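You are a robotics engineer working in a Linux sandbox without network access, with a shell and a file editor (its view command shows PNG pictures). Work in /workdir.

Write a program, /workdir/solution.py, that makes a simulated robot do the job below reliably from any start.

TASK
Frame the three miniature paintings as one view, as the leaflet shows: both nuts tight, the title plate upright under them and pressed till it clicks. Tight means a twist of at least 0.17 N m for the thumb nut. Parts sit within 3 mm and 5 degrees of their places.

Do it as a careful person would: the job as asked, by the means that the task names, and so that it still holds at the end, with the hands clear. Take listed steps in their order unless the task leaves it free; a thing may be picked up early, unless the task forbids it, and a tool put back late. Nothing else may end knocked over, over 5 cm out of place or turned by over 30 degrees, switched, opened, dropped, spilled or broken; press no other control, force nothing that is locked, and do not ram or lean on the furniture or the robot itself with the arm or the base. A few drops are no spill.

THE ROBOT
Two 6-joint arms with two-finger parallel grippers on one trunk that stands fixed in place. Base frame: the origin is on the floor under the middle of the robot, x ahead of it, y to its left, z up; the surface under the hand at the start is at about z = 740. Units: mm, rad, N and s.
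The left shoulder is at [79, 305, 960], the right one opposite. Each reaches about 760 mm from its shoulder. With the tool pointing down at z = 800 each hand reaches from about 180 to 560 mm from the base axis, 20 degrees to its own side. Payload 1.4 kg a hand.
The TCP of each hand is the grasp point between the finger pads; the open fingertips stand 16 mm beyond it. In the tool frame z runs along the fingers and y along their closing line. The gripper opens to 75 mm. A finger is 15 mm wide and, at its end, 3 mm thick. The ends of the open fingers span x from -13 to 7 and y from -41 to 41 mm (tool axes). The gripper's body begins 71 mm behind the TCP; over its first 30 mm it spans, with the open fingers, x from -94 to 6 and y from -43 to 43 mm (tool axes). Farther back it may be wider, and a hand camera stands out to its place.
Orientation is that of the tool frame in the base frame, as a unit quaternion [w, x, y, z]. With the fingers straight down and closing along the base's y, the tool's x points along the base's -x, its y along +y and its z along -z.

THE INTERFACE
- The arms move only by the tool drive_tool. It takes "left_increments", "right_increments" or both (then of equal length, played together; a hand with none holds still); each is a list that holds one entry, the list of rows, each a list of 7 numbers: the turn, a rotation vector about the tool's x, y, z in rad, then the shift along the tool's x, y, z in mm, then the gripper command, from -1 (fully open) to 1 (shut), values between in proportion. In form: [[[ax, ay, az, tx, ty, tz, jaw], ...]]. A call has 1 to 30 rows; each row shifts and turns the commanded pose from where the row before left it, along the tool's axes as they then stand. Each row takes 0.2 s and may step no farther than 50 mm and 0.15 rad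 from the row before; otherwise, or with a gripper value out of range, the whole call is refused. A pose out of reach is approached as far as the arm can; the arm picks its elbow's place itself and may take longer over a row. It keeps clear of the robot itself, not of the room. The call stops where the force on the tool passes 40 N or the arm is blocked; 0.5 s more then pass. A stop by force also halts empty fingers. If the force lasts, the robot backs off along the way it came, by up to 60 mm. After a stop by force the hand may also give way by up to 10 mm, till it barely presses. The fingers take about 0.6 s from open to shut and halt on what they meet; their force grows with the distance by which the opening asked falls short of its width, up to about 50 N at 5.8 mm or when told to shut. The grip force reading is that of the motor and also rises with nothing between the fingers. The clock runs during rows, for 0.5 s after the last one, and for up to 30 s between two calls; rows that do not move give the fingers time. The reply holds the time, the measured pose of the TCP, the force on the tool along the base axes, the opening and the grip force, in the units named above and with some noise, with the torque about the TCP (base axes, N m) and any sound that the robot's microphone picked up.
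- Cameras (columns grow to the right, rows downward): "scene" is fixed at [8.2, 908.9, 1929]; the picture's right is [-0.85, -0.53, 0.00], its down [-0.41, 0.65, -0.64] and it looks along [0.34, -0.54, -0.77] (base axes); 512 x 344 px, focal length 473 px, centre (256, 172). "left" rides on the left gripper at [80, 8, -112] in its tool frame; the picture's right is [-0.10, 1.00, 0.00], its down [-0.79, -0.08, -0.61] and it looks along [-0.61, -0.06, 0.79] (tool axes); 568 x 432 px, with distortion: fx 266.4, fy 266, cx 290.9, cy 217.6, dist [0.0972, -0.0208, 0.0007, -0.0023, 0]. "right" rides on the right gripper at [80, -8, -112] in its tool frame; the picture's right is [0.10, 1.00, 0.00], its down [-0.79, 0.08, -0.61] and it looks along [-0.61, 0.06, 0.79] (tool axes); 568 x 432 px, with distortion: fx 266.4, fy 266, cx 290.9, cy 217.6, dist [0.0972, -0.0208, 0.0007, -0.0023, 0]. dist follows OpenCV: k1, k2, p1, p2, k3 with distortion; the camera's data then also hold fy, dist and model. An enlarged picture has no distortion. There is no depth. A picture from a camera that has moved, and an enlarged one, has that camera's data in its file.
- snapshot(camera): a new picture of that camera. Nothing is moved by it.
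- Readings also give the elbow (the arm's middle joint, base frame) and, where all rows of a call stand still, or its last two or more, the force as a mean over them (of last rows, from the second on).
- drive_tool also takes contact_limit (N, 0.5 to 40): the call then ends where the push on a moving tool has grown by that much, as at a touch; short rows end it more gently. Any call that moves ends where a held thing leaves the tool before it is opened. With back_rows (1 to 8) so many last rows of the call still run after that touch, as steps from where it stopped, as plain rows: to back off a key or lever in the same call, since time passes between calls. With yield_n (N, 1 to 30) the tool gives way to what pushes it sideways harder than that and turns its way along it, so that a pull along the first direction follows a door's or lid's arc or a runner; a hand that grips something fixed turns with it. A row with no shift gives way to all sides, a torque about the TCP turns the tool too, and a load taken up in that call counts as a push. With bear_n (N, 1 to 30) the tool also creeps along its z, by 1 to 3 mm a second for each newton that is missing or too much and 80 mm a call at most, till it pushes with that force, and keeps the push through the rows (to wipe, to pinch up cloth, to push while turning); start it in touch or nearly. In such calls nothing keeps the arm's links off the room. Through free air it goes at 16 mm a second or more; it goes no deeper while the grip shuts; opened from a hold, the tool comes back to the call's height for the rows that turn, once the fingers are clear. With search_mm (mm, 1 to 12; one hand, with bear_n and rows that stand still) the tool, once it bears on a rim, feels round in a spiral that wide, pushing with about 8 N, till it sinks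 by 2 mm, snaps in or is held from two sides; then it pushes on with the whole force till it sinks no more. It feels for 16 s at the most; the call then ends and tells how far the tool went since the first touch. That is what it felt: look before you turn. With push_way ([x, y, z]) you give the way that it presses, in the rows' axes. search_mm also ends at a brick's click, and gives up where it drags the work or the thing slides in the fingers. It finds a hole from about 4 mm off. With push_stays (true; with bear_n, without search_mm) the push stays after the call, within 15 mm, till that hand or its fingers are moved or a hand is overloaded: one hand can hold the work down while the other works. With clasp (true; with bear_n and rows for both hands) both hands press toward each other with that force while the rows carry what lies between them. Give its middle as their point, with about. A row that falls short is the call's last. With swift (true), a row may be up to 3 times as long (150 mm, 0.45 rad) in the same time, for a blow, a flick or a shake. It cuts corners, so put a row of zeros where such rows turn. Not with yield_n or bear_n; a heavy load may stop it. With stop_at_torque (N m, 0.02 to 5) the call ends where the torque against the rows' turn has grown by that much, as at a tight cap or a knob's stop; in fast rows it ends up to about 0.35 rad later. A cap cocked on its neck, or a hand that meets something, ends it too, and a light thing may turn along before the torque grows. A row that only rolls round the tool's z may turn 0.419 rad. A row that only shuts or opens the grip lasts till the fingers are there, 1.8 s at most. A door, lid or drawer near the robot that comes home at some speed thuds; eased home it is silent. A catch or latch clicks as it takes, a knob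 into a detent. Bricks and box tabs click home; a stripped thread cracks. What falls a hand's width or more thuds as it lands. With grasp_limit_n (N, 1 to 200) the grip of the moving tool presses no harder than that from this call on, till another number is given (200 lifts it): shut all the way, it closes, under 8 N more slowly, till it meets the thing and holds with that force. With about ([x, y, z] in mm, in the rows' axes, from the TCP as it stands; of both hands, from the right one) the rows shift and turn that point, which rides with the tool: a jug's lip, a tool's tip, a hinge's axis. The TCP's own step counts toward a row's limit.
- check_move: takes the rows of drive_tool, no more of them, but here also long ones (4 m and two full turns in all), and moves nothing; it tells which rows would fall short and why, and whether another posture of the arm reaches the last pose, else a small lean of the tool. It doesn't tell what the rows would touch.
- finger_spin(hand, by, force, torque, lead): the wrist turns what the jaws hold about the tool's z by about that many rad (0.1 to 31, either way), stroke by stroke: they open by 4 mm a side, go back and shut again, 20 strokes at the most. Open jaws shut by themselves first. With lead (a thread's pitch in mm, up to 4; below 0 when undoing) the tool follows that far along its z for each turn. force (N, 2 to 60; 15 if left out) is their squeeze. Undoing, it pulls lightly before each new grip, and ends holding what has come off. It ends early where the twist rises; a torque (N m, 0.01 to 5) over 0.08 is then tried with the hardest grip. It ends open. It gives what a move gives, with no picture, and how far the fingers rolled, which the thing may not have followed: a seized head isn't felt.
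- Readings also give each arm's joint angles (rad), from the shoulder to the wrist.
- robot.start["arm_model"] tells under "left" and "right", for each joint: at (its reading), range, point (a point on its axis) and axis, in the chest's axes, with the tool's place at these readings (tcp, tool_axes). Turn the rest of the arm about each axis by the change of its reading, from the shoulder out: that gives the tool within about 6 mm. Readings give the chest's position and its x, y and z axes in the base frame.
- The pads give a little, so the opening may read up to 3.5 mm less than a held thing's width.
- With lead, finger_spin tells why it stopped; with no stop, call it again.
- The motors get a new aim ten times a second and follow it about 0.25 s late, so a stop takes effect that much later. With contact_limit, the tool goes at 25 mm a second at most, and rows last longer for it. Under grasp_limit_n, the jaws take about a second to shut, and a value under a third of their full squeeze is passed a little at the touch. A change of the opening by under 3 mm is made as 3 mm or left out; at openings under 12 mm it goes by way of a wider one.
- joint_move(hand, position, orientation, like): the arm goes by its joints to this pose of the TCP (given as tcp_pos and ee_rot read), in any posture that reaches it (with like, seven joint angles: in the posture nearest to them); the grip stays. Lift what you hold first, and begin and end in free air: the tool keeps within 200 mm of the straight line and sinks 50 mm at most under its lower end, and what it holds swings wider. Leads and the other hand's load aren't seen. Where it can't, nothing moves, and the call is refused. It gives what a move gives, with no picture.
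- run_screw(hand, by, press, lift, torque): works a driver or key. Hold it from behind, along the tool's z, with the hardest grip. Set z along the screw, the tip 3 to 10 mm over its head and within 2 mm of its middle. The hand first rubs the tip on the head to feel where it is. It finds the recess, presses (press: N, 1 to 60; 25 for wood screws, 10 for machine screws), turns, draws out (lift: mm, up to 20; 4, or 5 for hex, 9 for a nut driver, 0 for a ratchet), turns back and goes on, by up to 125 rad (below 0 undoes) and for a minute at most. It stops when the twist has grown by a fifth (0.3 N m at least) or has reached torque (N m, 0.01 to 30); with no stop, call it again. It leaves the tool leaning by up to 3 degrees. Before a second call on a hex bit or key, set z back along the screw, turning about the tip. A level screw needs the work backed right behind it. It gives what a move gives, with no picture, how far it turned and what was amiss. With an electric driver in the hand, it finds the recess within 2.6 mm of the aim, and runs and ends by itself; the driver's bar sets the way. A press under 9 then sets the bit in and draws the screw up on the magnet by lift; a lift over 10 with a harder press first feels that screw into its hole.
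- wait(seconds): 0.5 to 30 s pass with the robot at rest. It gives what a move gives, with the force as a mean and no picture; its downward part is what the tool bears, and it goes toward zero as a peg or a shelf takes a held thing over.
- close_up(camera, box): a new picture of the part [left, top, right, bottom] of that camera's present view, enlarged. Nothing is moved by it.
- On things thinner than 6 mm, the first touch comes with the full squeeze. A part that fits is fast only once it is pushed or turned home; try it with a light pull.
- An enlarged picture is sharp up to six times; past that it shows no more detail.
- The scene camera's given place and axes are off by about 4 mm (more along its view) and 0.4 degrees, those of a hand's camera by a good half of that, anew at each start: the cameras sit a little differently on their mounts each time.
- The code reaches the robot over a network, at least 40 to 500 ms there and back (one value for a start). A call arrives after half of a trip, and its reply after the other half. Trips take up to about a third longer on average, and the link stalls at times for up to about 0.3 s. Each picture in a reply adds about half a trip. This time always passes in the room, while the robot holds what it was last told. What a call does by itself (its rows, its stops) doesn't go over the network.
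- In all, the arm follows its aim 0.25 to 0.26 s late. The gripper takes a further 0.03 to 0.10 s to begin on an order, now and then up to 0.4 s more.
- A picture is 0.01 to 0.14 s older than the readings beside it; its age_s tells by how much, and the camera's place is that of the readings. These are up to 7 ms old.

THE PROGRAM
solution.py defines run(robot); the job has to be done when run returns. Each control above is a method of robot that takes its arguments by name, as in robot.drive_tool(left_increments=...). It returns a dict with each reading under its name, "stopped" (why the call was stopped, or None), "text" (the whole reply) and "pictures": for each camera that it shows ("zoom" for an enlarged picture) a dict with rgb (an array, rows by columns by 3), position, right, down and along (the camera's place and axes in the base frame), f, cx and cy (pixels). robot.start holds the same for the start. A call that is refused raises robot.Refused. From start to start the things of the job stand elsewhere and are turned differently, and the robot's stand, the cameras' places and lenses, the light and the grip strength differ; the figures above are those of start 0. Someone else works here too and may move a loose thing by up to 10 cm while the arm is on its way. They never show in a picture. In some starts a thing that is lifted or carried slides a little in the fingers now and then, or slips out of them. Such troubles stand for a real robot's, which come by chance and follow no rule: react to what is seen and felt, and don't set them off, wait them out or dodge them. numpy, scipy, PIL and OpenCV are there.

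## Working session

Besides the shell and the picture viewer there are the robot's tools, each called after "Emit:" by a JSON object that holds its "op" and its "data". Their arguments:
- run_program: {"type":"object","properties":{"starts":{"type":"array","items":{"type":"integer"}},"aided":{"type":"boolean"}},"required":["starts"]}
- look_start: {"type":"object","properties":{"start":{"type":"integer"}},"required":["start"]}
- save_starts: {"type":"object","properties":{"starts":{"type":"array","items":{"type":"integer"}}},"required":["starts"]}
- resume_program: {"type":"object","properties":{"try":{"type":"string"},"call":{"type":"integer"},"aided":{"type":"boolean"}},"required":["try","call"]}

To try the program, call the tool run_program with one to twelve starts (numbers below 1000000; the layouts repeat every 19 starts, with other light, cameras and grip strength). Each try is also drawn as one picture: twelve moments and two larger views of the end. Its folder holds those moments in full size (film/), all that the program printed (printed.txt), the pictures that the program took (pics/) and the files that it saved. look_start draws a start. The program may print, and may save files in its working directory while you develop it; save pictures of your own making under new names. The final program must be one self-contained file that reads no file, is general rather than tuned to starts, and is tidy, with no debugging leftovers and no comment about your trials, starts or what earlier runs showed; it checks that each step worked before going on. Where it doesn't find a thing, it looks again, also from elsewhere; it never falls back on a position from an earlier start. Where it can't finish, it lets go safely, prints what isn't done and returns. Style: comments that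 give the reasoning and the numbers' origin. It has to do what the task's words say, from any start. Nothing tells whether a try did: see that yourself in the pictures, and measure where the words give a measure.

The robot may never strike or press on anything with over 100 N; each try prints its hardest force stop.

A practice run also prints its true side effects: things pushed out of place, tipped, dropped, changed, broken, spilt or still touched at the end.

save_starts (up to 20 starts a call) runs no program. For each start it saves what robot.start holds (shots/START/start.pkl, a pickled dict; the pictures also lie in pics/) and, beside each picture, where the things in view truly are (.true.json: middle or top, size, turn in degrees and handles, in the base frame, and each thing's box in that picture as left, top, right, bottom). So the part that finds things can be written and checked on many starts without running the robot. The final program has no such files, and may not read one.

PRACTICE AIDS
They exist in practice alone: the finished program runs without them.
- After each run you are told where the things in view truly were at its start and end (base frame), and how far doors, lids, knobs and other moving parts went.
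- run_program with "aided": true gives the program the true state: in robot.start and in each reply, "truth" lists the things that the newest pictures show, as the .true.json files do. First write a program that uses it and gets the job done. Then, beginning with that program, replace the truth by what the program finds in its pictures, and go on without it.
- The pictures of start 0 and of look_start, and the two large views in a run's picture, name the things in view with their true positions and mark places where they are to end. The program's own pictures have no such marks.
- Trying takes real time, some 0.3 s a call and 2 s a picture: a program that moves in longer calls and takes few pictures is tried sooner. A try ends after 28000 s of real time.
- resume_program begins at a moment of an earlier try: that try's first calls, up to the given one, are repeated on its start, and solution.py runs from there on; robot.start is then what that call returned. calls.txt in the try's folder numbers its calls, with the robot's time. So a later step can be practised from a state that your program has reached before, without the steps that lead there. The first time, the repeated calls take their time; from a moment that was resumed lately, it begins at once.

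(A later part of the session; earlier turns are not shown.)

```bash
cd /workdir && sed -n 900,1400p solution.py
```

```text
        self.seen = (self.weight > 0).astype(np.float32)
        self.shares = shares / (self.weight[..., None] + 1e-12)

    def share(self, *names):
        return sum(self.shares[..., COLOUR[n]] for n in names)

    @property
    def bare(self):
        """The share of the bare table, which in glare looks like card."""
        return self.share('table') + 0.5 * self.share('card')

    def covered(self, shape, T, margin=0.0):
        local = apply(inv(T), self.places)[..., :2]
        return ((local > shape.low[:2] - margin) & (local < shape.high[:2] + margin)).all(-1)

    def match(self, inside, ground, size, angles, keep=2, back=np.inf):
        """Scores and poses of rectangles that are `inside` within and have `ground` around them,
        up to `back` along their own y."""
        wide = (int(min(size) / self.CELL) + 24,) * 2
        rows, columns = np.nonzero((cv2.blur(inside, (3, 3)) > 0.4) & (cv2.blur(ground, wide) > 0.15))
        if not len(rows):
            return []
        crop = np.s_[max(rows.min() - 20, 0):rows.max() + 20, max(columns.min() - 20, 0):columns.max() + 20]
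        half = int((np.hypot(*size) / 2 + 24) / self.CELL)
        x, y = np.meshgrid(*[np.arange(-half, half + 1) * self.CELL] * 2)
        best, best_angle = np.zeros(inside[crop].shape, np.float32), np.zeros(inside[crop].shape)

        def mean(values, mask):
            # What has not been seen counts as a third of a miss.
            kernel = (mask / mask.sum()).astype(np.float32)
            total, seen = (cv2.filter2D(v[crop], -1, kernel, borderType=cv2.BORDER_CONSTANT) for v in (values, self.seen))
            return total / (seen + (1 - seen) / 3)

        for angle in angles:
            c, s = np.cos(angle), np.sin(angle)
            out = np.maximum(abs(c * x + s * y) - size[0] / 2, abs(c * y - s * x) - size[1] / 2)
            around = (out > 8) & (out < 20) & (c * y - s * x < back)
            score = mean(inside, out < 0) * np.minimum(mean(ground, around) / 0.9, 1.05)
            best_angle[score > best] = angle
            best = np.maximum(best, score)
        found, places = [], self.places[crop]
        for _ in range(keep):
            k = np.unravel_index(best.argmax(), best.shape)
            found.append((best[k], shift(*places[k][:2]) @ turn(2, best_angle[k])))
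            local = abs(apply(inv(found[-1][1]), places)[..., :2])
            best[(local < np.array(size) * [0.8, 0.9]).all(-1)] = 0
        return found


# ---------------------------------------------------------------------------------------------
# The parts, and how they are told apart and located in pictures.

HERE, HALF_TURN = np.eye(4), turn(2, np.pi)
ON_TABLE = [8, 8, 1.0, 0.006, 0.006, 0.15]  # how far off a thing seen in the map may be, along its six axes


# How a part is handled:
#   width, open   its width between the pads, and the opening to come down with
#   floor, bite   how high over its origin the fingertips end, and how far down its sides they must reach
#   spins         the number of ways round in which it can be taken
#   spots         places along its x, the best first, counted away from the camera; final_spots: for putting it in
#   cant          how far (degrees) the hand may tip across it to take it
#   roll          how far it may be tipped that way while it is put in, by the play of its guides
#   entry         how far over its seat it meets what guides it; guides: the x of the points that do
#   lays          the turns about its x (degrees) in which it can lie on the table; it is laid down in the first
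#   play          how far it may lie from its place once it is on its guides
#   across        the turn about z from its y to the closing line
Grip = namedtuple('Grip', 'width open floor bite spins spots final_spots cant roll entry guides lays play across',
                  defaults=((0,), 2.2, 0.0))
PAINTING_GRIP = Grip(50, 62, 4, 5, 2, (0, -12, 12, -22, 22), (0, -12, 12), 12, 12, BLOCK_TOP - SEAT, (-25, 25), play=3.0)
# A long rail is put on with one of its holes in the camera's view, which ends 85 mm from the pads.
LONG_GRIP = Grip(22, 34, 4, 7, 2, (0, -30, 30, -60, 60, -90, 90, -115, 115), (-70, -85, -105), 24, 12,
                 DOWEL_TOP - SEAT, (-STUD_X, STUD_X), (0, 90, 180))
SHORT_GRIP = Grip(22, 34, 4, 7, 2, (0, -18, 18, -34, 34, -52, 52), (0, -18, 18, -34), 24, 0,
                  STUD_TOP - SEAT, (-30, 30), (0, 90, 180))
NUT_GRIP = Grip(24, 40, 3.5, 4, 24, (0,), (0,), 0, 0, STUD_TOP - SEAT - RAIL_HEIGHT - THREAD, (0,), (0, 44, 90, 180))
# The plate is held so high that the fingertips are still over the rail when its pins are nearly in.
PLATE_GRIP = Grip(15, 27, 15.3, 1, 2, (0, -12, 12), (0, -8, 8), 0, 8, 6, (-17, 17))
# Off its rest it lies on its pins and one edge, and only its ends are free.
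END_GRIP = Grip(48, 60, 15.3, 1, 2, (0,), (0,), 0, 0, 6, (-17, 17), (48, 0, 90, 180), across=np.pi / 2)
PLATE_GRIPS = PLATE_GRIP, END_GRIP
SMALL = NUT_GRIP, *PLATE_GRIPS


class Thing:
    """colours and size: how it shows in the map. goal: its place in the frame, if it has one.
    alike: the turns about z that change nothing about it."""

    def __init__(self, name, shape, colours, size, grip=None, goal=None, alike=(0.0,)):
        self.name, self.shape, self.colours, self.size, self.grip, self.goal = name, shape, colours, size, grip, goal
        self.alike, self.motif = turn(2, np.array(alike)), MOTIFS.get(name.split()[0])
        self.pose, self.placed = None, False
        self.last_seen = np.zeros(3)  # where to look for it first once it is lost
        self.just_found = False  # nothing has happened since it was last searched for
        self.turned = None  # how far a nut has been screwed on
        self.strained = 0  # how many times it has stood a twist near to the one that is wanted
        self.misses = 0  # how many times in a row the fingers have shut without it
        self.failures = []  # the arms and tool poses with which it could not be taken or put in

    @property
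    def slim(self):
        """A slim thing is turned over about its length, any other about the line between the pads."""
        return self.size[0] > 2 * self.size[1]

    def grudge(self, arm, tools):
        """A cost on tool poses like those that have failed."""
        return sum(4 * np.exp(-(length(untwist(inv(T) @ tools) / ([50] * 3 + [0.4] * 3))) ** 2)
                   for failed, T in self.failures if failed is arm)


def all_things():
    """In the order in which they are looked for: small brass ones last, as others show brass, too."""
    both_ways, seat, top = (0, np.pi), shift(z=SEAT), shift(z=SEAT + RAIL_HEIGHT)
    sides = ('left', -STUD_X), ('right', STUD_X)
    things = [Thing(name, shape, ('rail', 'brass'), (302, 26), LONG_GRIP, seat @ shift(0, y), both_ways)
              for name, shape, y in (('plain rail', PLAIN_RAIL, DOWEL_Y), ('marked rail', MARKED_RAIL, -DOWEL_Y))]
    things += [Thing('plate', PLATE_ON_REST, ('wood', 'brass', 'card'), (70, 42), PLATE_GRIP, top @ shift(0, -DOWEL_Y, -16))]
    things += [Thing(colours[0] + ' painting', PAINTINGS[colours[0]], colours, (70, 50), PAINTING_GRIP, seat @ shift(x))
               for colours, x in ((('yellow', 'brass', 'wood', 'card'), -BLOCK_X), (('blue',), 0), (('green',), BLOCK_X))]
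    things += [Thing(side + ' rail', SHORT_RAIL, ('rail',), (130, 24), SHORT_GRIP, seat @ shift(x) @ turn(2, np.pi / 2), both_ways)
               for side, x in sides]
    things += [Thing(side + ' nut', NUT, ('brass',), (22, 22), NUT_GRIP, top @ shift(x))
               for side, x in sides]
    return {thing.name: thing for thing in things}


def best_views(views, shape, T, count):
    """The views that show the most of a shape's outline."""
    near = [v for v in views if v.shows(v.project(apply(T, shape.corners))).any()]
    return sorted(near, key=lambda v: -len(Outline(v, shape, T, (), 6).uv))[:count]


def colours_at(views, points):
    """Log-colours (rows, columns, 3) of upward faces at these points, and how well each was seen."""
    total, weight = np.zeros(points.shape), np.zeros(points.shape[:2]) + 1e-9
    for view in views:
        ray, uv = view.pose[:3, 3] - points, view.project(points)
        rgb = view.sample(uv)
        w = view.shows(uv) * (view.f * ray[..., 2] / length(ray) ** 2) ** 2 * np.where((rgb > view.white).any(-1), 0.1, 1)
        total, weight = total + w[..., None] * log_colour(rgb), weight + w
    return total / weight[..., None], weight


def patch_colour(views, T, xs, ys, z):
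    colours, weight = colours_at(views, apply(T, np.stack(np.broadcast_arrays(xs, np.c_[ys], z), -1)))
    return (colours * weight[..., None]).sum((0, 1)) / weight.sum() if weight.max() > 1e-6 else np.full(3, np.nan)


def label_contrast(views, T):
    """How much whiter than its brown a long rail is in the middle: 0.4 and more with the label, NaN if unseen.
    Shade takes 0.7 times as much from blue as from red, so with these weights a shadow counts for nothing."""
    middle, beside = (patch_colour(views, T, xs, [-3, 0, 3], RAIL_HEIGHT) for xs in ([-6, -3, 0, 3, 6], [-45, -35, 35, 45]))
    return (middle - beside) @ [-0.7, 0, 1]


def facing(views, T):
    return [view for view in views if unit((view.pose - T)[:3, 3]) @ T[:3, 2] > 0.3]


def motif_match(views, thing, T):
    """How well a thing's face matches its motif, upright and inverted: 0.7 where that is plain to see, 0.25 by chance.
    Only small-scale differences in chroma count, since half a face may lie in the sun."""
    half, ground, strokes = thing.motif
    cell = half[0] / 100
    x, y = np.meshgrid(*(np.arange(-h, h + cell / 2, cell) for h in half))
    colours, weight = colours_at(views, apply(T, np.stack([x, y, 0 * x + thing.shape.high[2]], -1)))
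    drawn = np.full(colours.shape, ground, np.float32)
    for rgb, width, *ends in strokes:
        cv2.line(drawn, *((np.reshape(ends, (2, 2)) + half) / cell).round().astype(int).tolist(), rgb, round(width / cell))

    def detail(values, seen):
        fine, coarse = (cv2.GaussianBlur(values @ CHROMA * seen[..., None], (0, 0), blur) /
                        (cv2.GaussianBlur(seen, (0, 0), blur)[..., None] + 1e-6) for blur in (1.5, 15))
        return ((fine - coarse) * seen[..., None]).astype(np.float32)

    face, motif = detail(colours, 1.0 * (weight > 1e-6)), detail(log_colour(drawn), np.ones(x.shape))[5:-5, 5:-5]
    return [cv2.matchTemplate(v, motif, cv2.TM_CCOEFF_NORMED).max() for v in (face, face[::-1, ::-1])]


def uprightness(views, thing, T):
    """Below 0 if a thing that has a top and a bottom looks turned by half a turn from T."""
    views = facing(views, T)
    return np.subtract(*motif_match(views, thing, T)) if views and thing.motif else 0


def bore_match(view, T):
    """Above 0 if a nut's bore shows where T has it, below 0 if it shows where it would with the collar at the other end.
    The outline is much the same both ways, but seen aslant the dark mouth of the bore is 3 mm apart."""
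    rings = apply(turn(2, np.arange(16) * np.pi / 8), [(2.2, 0, 0), (4.8, 0, 0)])
    contrast = []
    for mouth in (14, 18) if T[2, 2] > 0 else (0, 4):
        uv = view.project(apply(T @ shift(z=mouth), rings))
        if not (view.shows(uv).all() and abs(T[2, 2]) > 0.7):
            return 0
        contrast.append(np.diff(log_colour(view.sample(uv))[..., :2].mean((0, 2)))[0])
    return contrast[0] - contrast[1]


def find_leaflet(views):
    table = TableMap(views, (0, 200), (500, 220), 3)
    white = table.share('card') * ~table.covered(BOARD, np.eye(4), 8)
    # Its white lower margin lies close above the table; behind that, the map shows its front smeared out.
    for score, T in table.match(white, table.share('table'), (420, 24), np.arange(-44, 45, 2) * DEG, 1, back=0):
        if score > 0.5:
            return refine(views, LEAFLET, T @ shift(0, -10), [6, 6, 0.3, 0.003, 0.003, 0.02], reaches=(12, 6), gap=12).pose
    return None


def locate(thing, views, table, others, by_colour=True):
    """The fit of a thing on the table where the map shows one like it, apart from the other bodies."""
    taken = np.any([table.covered(shape, T, 5) for shape, T in others], axis=0)
    inside = (table.share(*thing.colours) if by_colour else table.seen - table.bare) * ~taken
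    ground = np.maximum(table.bare, taken * table.seen)
    step = min(14.0 / thing.size[0], 0.13)
    offsets = planar(12, 1.5, np.linspace(-1.5, 1.5, 7) * step if thing.shape is not NUT else (0.0,))
    best = Fit(None)
    for score, T in table.match(inside, ground, thing.size, np.arange(0, 0.1 if thing.shape is NUT else np.pi, step), 3):
        seen = best_views(views, thing.shape, T, 3) if score > max(0.3, best.score) else []
        for T in [T, T @ HALF_TURN][:1 + (thing.shape is PAINTINGS['green'])] if seen else []:
            # Far from the board the views disagree by up to 10 mm, so each is fitted on its own.
            fits = [max((refine([view], thing.shape, T, ON_TABLE, start=start, reaches=(8, 5, 3))
                         for start in search(view, thing.shape, T, offsets, keep=2)), key=lambda f: f.support, default=Fit(T))
                    for view in seen]
            fit = max(fits, key=lambda f: f.support * f.score)
            fit.score = np.sqrt(score * np.mean(sorted(f.score for f in fits)[-2:]))
            if fit.score > best.score and taken[table.covered(thing.shape, fit.pose)].mean() < 0.3:
                best = fit
    return best


def fit_near(view, shape, T, others, slack, spread=ON_TABLE, pivot=None):
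    """The fit of a shape that is up to `slack` mm from T across the pivot's z."""
    shown = Outline(view, shape, T, others, 10).points
    if len(shown) < 5:
        return Fit(T)
    scale = view.f / length(apply(inv(view.pose) @ T, shown)).mean()  # pixels to the mm
    step = max(slack / 7, 2 / scale)
    angles = np.arange(-3, 4) * min(step / length(shown - shown.mean(0)).max(), spread[5] / 2) if shape is not NUT else (0.0,)
    middle = (T if pivot is None else pivot).copy()
    middle[:3, 3] = apply(T, shown.mean(0))
    starts = search(view, shape, T, planar(slack, step, angles), others, middle, 2, max(step * scale * 0.7, 2)) + [T]
    reaches = np.geomspace(max(2 * scale, 1.5 * step * scale, 6), 3, 4).round()
    return max((refine([view], shape, T, spread, others, pivot, start, reaches) for start in starts), key=lambda f: f.support)


def likely_places(thing, views, others, around, reach):
    """Poses on the table at which these views show a thing's colours, apart from other bodies of the like."""
    paints = {solid.paint for solid in thing.shape.solids}
    paints |= {'brass', 'yellow'} if paints & {'brass', 'yellow'} else set()
    for view in views:
        view.hide([apply(inv(view.pose) @ T, solid.points) for shape, T in others for solid in shape.solids
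                   if shape is LEAFLET or solid.paint in paints - {'hole', 'white', 'sky'}], 3)
    table = TableMap(views, around[:2], reach)
    inside = table.share(*thing.colours)
    angles = np.arange(0, 0.1 if thing.shape is NUT else np.pi, min(14.0 / thing.size[0], 0.13))
    found = table.match(inside, table.seen - inside, thing.size, angles, 5)
    # What falls, or is pushed aside, stays near.
    return sorted(((score * (1 + np.exp(-(length((T[:3, 3] - around)[:2]) / 150) ** 2)) / 2, T) for score, T in found if score > 0.2),
                  key=lambda v: -v[0])


def laid(shape, T, others, eye):
    """T moved along the line of sight from an eye until the shape rests on the table or on other bodies."""
    points = np.concatenate([shape.points, np.linspace(shape.edges[:, 0], shape.edges[:, 1], 13)[1:-1:2].reshape(-1, 3)])
    points = points[::len(points) // 300 + 1]
    for _ in range(2):
        rises = np.arange(0, 60, 2.0) - apply(T, shape.points)[:, 2].min()
        clear = clearance(apply(shift(z=rises) @ T, points), 0, others, table=False) > -1
        T = slid(T, eye, apply(T, shape.centre), rises[clear.argmax()])
    return T


def guesses(thing, T, others, eye):
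    """The ways in which a thing may lie that an eye sees at T: the pose, how far that may be off, and a weight
    that favours the plain ways. Near other bodies it may lie on them, or lean on them at any angle."""
    shape, random = thing.shape, np.random.default_rng(0)
    step = 30 if shape is NUT else 180 if thing.slim else 90  # the map tells only a slim thing's heading
    lays = [turn(2, spin * DEG) @ turn(0, lay * DEG) for lay in thing.grip.lays
            for spin in range(0, 1 if shape is NUT and lay % 180 == 0 else 360, step)]
    ways = [(R, (), [12, 12, 0.5, 0.006, 0.006, 0.4], 1.15) for R in lays]
    if clearance(apply(T, skin(shape))[None], 0, others, table=False)[0] < 25:
        spread = np.array([0.35, min(20 / thing.size[0], 0.35)])
        ways += [(R, others, [12, 12, 8, 0.02, 0.02, 0.4], 1.08) for R in lays]
        ways += [(twist([0, 0, 0, *random.normal(0, spread), 0]) @ lays[random.integers(len(lays) if k % 2 else 2)],
                  others, [12, 12, 10, *spread, 0.4], 1.0) for k in range(40)]
    return [(laid(shape, shift(z=12) @ T @ R @ shift(*-shape.centre), under, eye), np.array(spread), weight)
            for R, under, spread, weight in ways]


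def how_it_lies(thing, views, T, eye, others):
    """The fit, in some close views, of a thing that an eye saw at T and that may lie anyhow."""
    shape, ways, best, best_worth = thing.shape, guesses(thing, T, others, eye), Fit(None), 0

    def fitted(view, pose, slack, spread):
        return fit_near(view, shape, pose, others, slack, spread, shift(*apply(pose, shape.centre) - T[:3, 3]) @ T)

    def merit(view, fit):
        if shape is NUT:
            return fit.merit * (1 + 0.3 * np.tanh(bore_match(view, fit.pose)))
        lettered = shape is PLATE and facing([view], fit.pose)  # its edges are much the same from both sides
        return fit.merit * (0.78 + 0.5 * max(motif_match([view], thing, fit.pose)) if lettered else 1)

    for first in views:
        tries = [(fitted(first, pose, 20, spread), spread, weight) for pose, spread, weight in ways]
        for fit, spread, weight in sorted(tries, key=lambda v: -merit(first, v[0]) * v[2])[:5]:
            # The views' places disagree by some mm, but all must show the thing turned alike.
            fits = [fit if view is first else fitted(view, fit.pose, 10, np.minimum(spread, [8] * 3 + [0.06] * 3)) for view in views]
            worth = weight * np.mean(list(map(merit, views, fits)))
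            if worth > best_worth:
                # Each view tells the place across its line of sight far better than along it.
                centres = np.array([apply(f.pose, shape.centre) for f in fits])
                trust = [np.eye(3) - 0.86 * np.outer(*[unit(c - v.pose[:3, 3])] * 2) for c, v in zip(centres, views)]
                off = centres - apply(fit.pose, shape.centre)
                off = np.linalg.solve(sum(trust) + np.diag([0, 0, (3 / spread[2]) ** 2]), np.einsum('nij,nj->i', trust, off))
                pose = shift(*off) @ fit.pose
                resting = laid(shape, pose, others, np.mean([v.pose[:3, 3] for v in views], axis=0))
                if apply(resting, shape.points)[:, 2].min() < 1:  # what nothing else holds up is on the table
                    pose = resting
                if sum(uprightness([v], thing, f.pose) for v, f in zip(views, fits)) < 0:
                    pose = pose @ HALF_TURN
                best, best_worth = Fit(pose, worth / weight), worth
    return best


# ---------------------------------------------------------------------------------------------
# Planning: where to grip, with which arm, and where to set a thing down in between.

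def hand_points(opening):
    """Points on the hand, in the tool's frame, and the distance that each is to keep."""
    table, points = np.array(FINGER[::-1], float), []
    for z in 16, 9, 2, -6, -18, -31, -45, -64:
        back, front, inner, outer = (np.interp(z, table[:, 0], table[:, k]) for k in range(1, 5))
        points += [(x, side * (opening / 2 + y), z, 1 + (16 - z) / 16) for x in np.linspace(back, front, 3 + (z < 0))
                   for y in (inner, outer)[z > -10:] for side in (-1, 1)]
    points += [(x, y, z, 8) for x in (-94, -60, -26, 7) for y in (-43, 0, 43) for z in (-70, -101)]
    points += [(x, y, z, 12) for x, z in ((64, -124), (97, -99), (111, -117), (78, -143)) for y in (-29, 0, 29)]  # the camera
    points += [(40, 0, -125, 26), (-44, 0, -135, 46), (-44, 0, -190, 46)]  # its bracket and the wrist
    return np.array(points)[:, :3], np.array(points)[:, 3]


def skin(shape):
    """Points on a shape's lower and upper edges, no more than 12 mm apart."""
    low, high = shape.low, shape.high
    x, y, z = grid(np.linspace(low[0], high[0], int((high[0] - low[0]) / 12) + 2),
                   np.linspace(low[1], high[1], int((high[1] - low[1]) / 12) + 2), (low[2], high[2]))
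    return np.stack([x, y, z], -1)


def clearance(points, keep, bodies, table=True):
    """For each set of points (sets, n, 3): the least of their distances from anything, less `keep`.
    It is exact up to 40 mm."""
    keep = np.broadcast_to(keep, points.shape[:-1])
    gaps = np.minimum(points[..., 2] - keep if table else np.full(keep.shape, 40.0), 40)
    for shape, T in bodies:
        corners = apply(T, shape.corners)
        reach = (keep + 40)[..., None]
        near = ((points > corners.min(0) - reach) & (points < corners.max(0) + reach)).all(-1)
        for middle, half in shape.blocks if near.any() else ():
            out = abs(apply(inv(T @ middle), points[near])) - half
            gaps[near] = np.minimum(gaps[near], length(np.maximum(out, 0)) + np.minimum(out.max(-1), 0) - keep[near])
    return gaps.min(-1)


def hand_clearance(tools, opening, bodies, table=True):
    points, keep = hand_points(opening)
    return clearance(apply(tools, points), keep, bodies, table)


def strain(arm, tools):
    """A cost that grows as tool poses, and those 25 mm above them, come near the arm's limits."""
    room = np.minimum(arm.room(tools), arm.room(shift(z=25) @ tools))
    return np.where(room > 4, 3 * np.exp(-np.maximum(room - 4, 0) / 10), np.inf)


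def ease(arm, tools, opening, bodies):
    """The cost of coming down on each of these tool poses, infinite where that cannot be done.
    The arm is soft, so a fingertip may come down on something in the last 3 mm."""
    cost = strain(arm, tools)
    can = np.isfinite(cost)
    if can.any():
        gap = np.min([hand_clearance(shift(z=z) @ tools[can], opening, bodies) for z in (3, 20)], axis=0)
        cost[can] += np.where(gap > 0, 0.5 * np.exp(-np.maximum(gap, 0) / 2), np.inf)
    return cost


def grasps(thing, final):
    """Tool poses in a thing's frame, closing along its y, and what each costs. Lean is about the
    closing line, camera down if above 0; cant is about the thing's x, and gives a shallower bite.
    A final grasp is one fit for the assembly."""
    grip = thing.grip
    spots = grip.final_spots if final else grip.spots
    spin, x, lean, cant = grid(np.arange(grip.spins) * 2 * np.pi / grip.spins, spots, np.arange(-40, 56, 5) * DEG,
                               np.unique(np.linspace(-1, 1, 7) * grip.cant) * DEG)
    G = turn(2, spin + grip.across) @ shift(x) @ turn(0, cant) @ turn(1, -lean) @ DOWN @ inv(PAD)
    tips = [(x, side * (grip.open / 2 + FINGER[0][4]), 16) for x in FINGER[0][1:3] for side in (-1, 1)]
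    # At the greatest cant the lower fingertip is pressed on the table, along which it then closes.
    G[:, 2, 3] += grip.floor - (grip.floor + 1.8) * abs(cant) / max(grip.cant * DEG, 1e-9) - apply(G, tips)[..., 2].min(-1)
    bite = thing.shape.high[2] - apply(G, [(1, side * grip.width / 2, 16) for side in (-1, 1)])[..., 2].max(-1)
    cost = (lean / 0.7) ** 2 + abs(cant) * grip.width / 2 + ((x - spots[0]) / 70) ** 2
    good = bite > grip.bite
    return G[good], cost[good] * (1.0 if final else 0.6)


def fallen_grasps(thing, wedged):
    """The like for a thing that lies anyhow: they close along whichever of its axes is about level.
    One that is wedged in may also be taken on the level over its corners, less deep, or off its middle."""
    grip = thing.grip
    spins, overs = np.arange(grip.spins) * 2 * np.pi / grip.spins, (0, np.pi / 2)[:1 + (grip.cant > 20)]
    makeshifts = ((0, 1), (0, 3, 6), (0, -2.5, 2.5, -5, 5)[:1 + 4 * (grip in SMALL)]) if wedged else [(0,)] * 3
    spin, over, x, lean, askew, shallow, aside = grid(spins, overs, grip.spots, np.arange(-40, 51, 5) * DEG, *makeshifts)
    frames = shift(*thing.shape.centre) @ shift(x) @ turn(0, over) @ turn(2, spin + grip.across)
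    up = (thing.pose @ frames)[:, 2, :3]
    frames = frames @ turn(1, np.arctan2(up[:, 0], up[:, 2])) @ turn(0, -askew * np.arcsin(up[:, 1].clip(-1, 1)))
    G = shift(aside) @ turn(1, -lean) @ DOWN @ inv(PAD)
    # The pads go to its middle, or as low as the table lets them. On a rail they stay 2 mm higher,
    # so that its edge comes down first when it is tipped.
    under = apply(inv(frames), thing.shape.points)[..., 2].min(1)
    tips = apply(G, [(x, 0, 16) for x in FINGER[0][1:3]])[..., 2].min(1)
    G[:, 2, 3] += np.maximum(under - 0.5 - tips, 2 * thing.slim + shallow)
    cost = 0.6 * (lean / 0.7) ** 2 + (x / 70) ** 2 + 3 * abs(up[:, 1]) + 5 * askew + 2 * shallow + abs(aside)
    good = (abs(up[:, 1]) < 0.75) & (abs(up[:, 1]) >= 0.1 * askew)
    return (frames @ G)[good], cost[good]


def squared(thing, G):
    """Grasps once the squeeze has rolled the thing flat against the pads, about the top edge that
    the higher finger meets."""
    cant = np.arcsin(G[..., 2, 1].clip(-1, 1)) * np.sign(G[..., 1, 1])
    cant *= (abs(cant) > 1e-6) & (abs(cant) < (thing.grip.cant + 1) * DEG)
    edge = shift(0, np.sign(cant) * thing.grip.width / 2, thing.shape.high[2])
    G = edge @ turn(0, -cant) @ inv(edge) @ G
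    G[..., 1, 3] *= cant == 0
    return G


def tipped(thing, G, angles):
    """Poses on the table, at the origin, of a thing held by a grasp and tipped by these angles."""
    axis = np.eye(3)[0] if thing.slim else unit(G[:3, 1] * [1, 1, 0])
    poses = twist(np.multiply.outer(angles, np.r_[0, 0, 0, axis]))
    poses[..., 2, 3] = -apply(poses, thing.shape.points)[..., 2].min(-1)
    return poses


def laying(thing, G, wanted):
    """The cost and the pose of setting a thing down as near to a wanted tilt as the hand can get to the table.
    From 35 degrees off, a rail or a nut falls the rest of the way; from farther off it takes another move."""
    off = np.arange(-180, 180, 3) * DEG
    poses = tipped(thing, G, wanted + off)
    cost = np.where(hand_clearance(shift(z=3) @ poses @ G, thing.grip.width + 4, ()) > 0.3, 4 * off ** 2, np.inf)
    return cost.min(), poses[cost.argmin()]


def strokes(arm, nut, bodies):
    """For each lean of the hand, the longest clockwise stroke that an arm can give a nut on its stud:
    the cost, the grasp, the nut's pose at the stroke's start, and the angle."""
    G, cost = grasps(nut, True)
    plain = G[:, 1, 1] > 0.9999
    step = 6 * DEG
    poses = nut.goal @ shift(z=THREAD / 2) @ turn(2, -step * np.arange(120))
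    found = []
    for grasp, lean_cost in zip(G[plain], cost[plain]):
        tools = poses @ grasp
        free = np.isfinite(ease(arm, tools, nut.grip.open, bodies)) & (arm.room(tools) > 10)
        run, longest, end = 0, 0, 0
        for k in range(len(free)):
            run = (run + 1) * free[k]
            longest, end = max((longest, end), (run, k))
        if longest > 8:
            span = (longest - 1) * step
            found.append((4 / span + lean_cost, grasp, poses[end - longest + 1], span))
    return sorted(found, key=lambda v: v[0])


def endings(arm, thing, held, bodies):
    """For each way of holding a thing: the cost of putting it in, and the pose in which it is put.
    A hand that closes along the line of its reach gets out farther by tipping the thing."""
    grip = thing.grip
    share = np.linspace(-1, 1, 9) if grip.roll else np.zeros(1)
    roll, foot = share * grip.roll * DEG, shift(z=2 + 10 * (grip is PLATE_GRIP))
    rolled = shift(z=abs(np.sin(roll)) * grip.width / 2) @ foot @ turn(0, roll) @ inv(foot)
    goals = (thing.goal @ thing.alike[:, None] @ rolled).reshape(-1, 4, 4)
    # Strain counts twice here: the camera may yet find the place 5 mm farther out.
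    cost = np.array([ease(arm, goal @ held, grip.open, bodies) + strain(arm, goal @ held) for goal in goals])
    cost += np.tile(abs(share) + 5 * share ** 2, len(thing.alike))[:, None]
    return cost.min(0), goals[cost.argmin(0)]


def final_grasps(arm, thing, bodies):
    """The ways for an arm to put a thing in: arrays of costs, grasps and the thing's poses."""
    if thing.shape is NUT:  # it has to be given its first turn before it is let go
        spins = turn(2, np.arange(thing.grip.spins) * 2 * np.pi / thing.grip.spins)
        found = [(np.full(len(spins), cost), spins @ grasp, start @ shift(z=THREAD / 2) @ inv(spins))
                 for cost, grasp, start, _ in strokes(arm, thing, bodies)]
        return [np.concatenate(v) for v in zip(*found)] or [np.zeros(0), np.zeros((0, 4, 4)), np.zeros((0, 4, 4))]
    G, cost = grasps(thing, True)
    putting, goals = endings(arm, thing, squared(thing, G), bodies)
    return cost + putting, G, goals


# An arm takes a thing by a grasp, at the cost `taking`, and sets it down at a pose.
Move = namedtuple('Move', 'cost taking arm grasp to final', defaults=(np.inf, np.inf, None, None, None, False))
```

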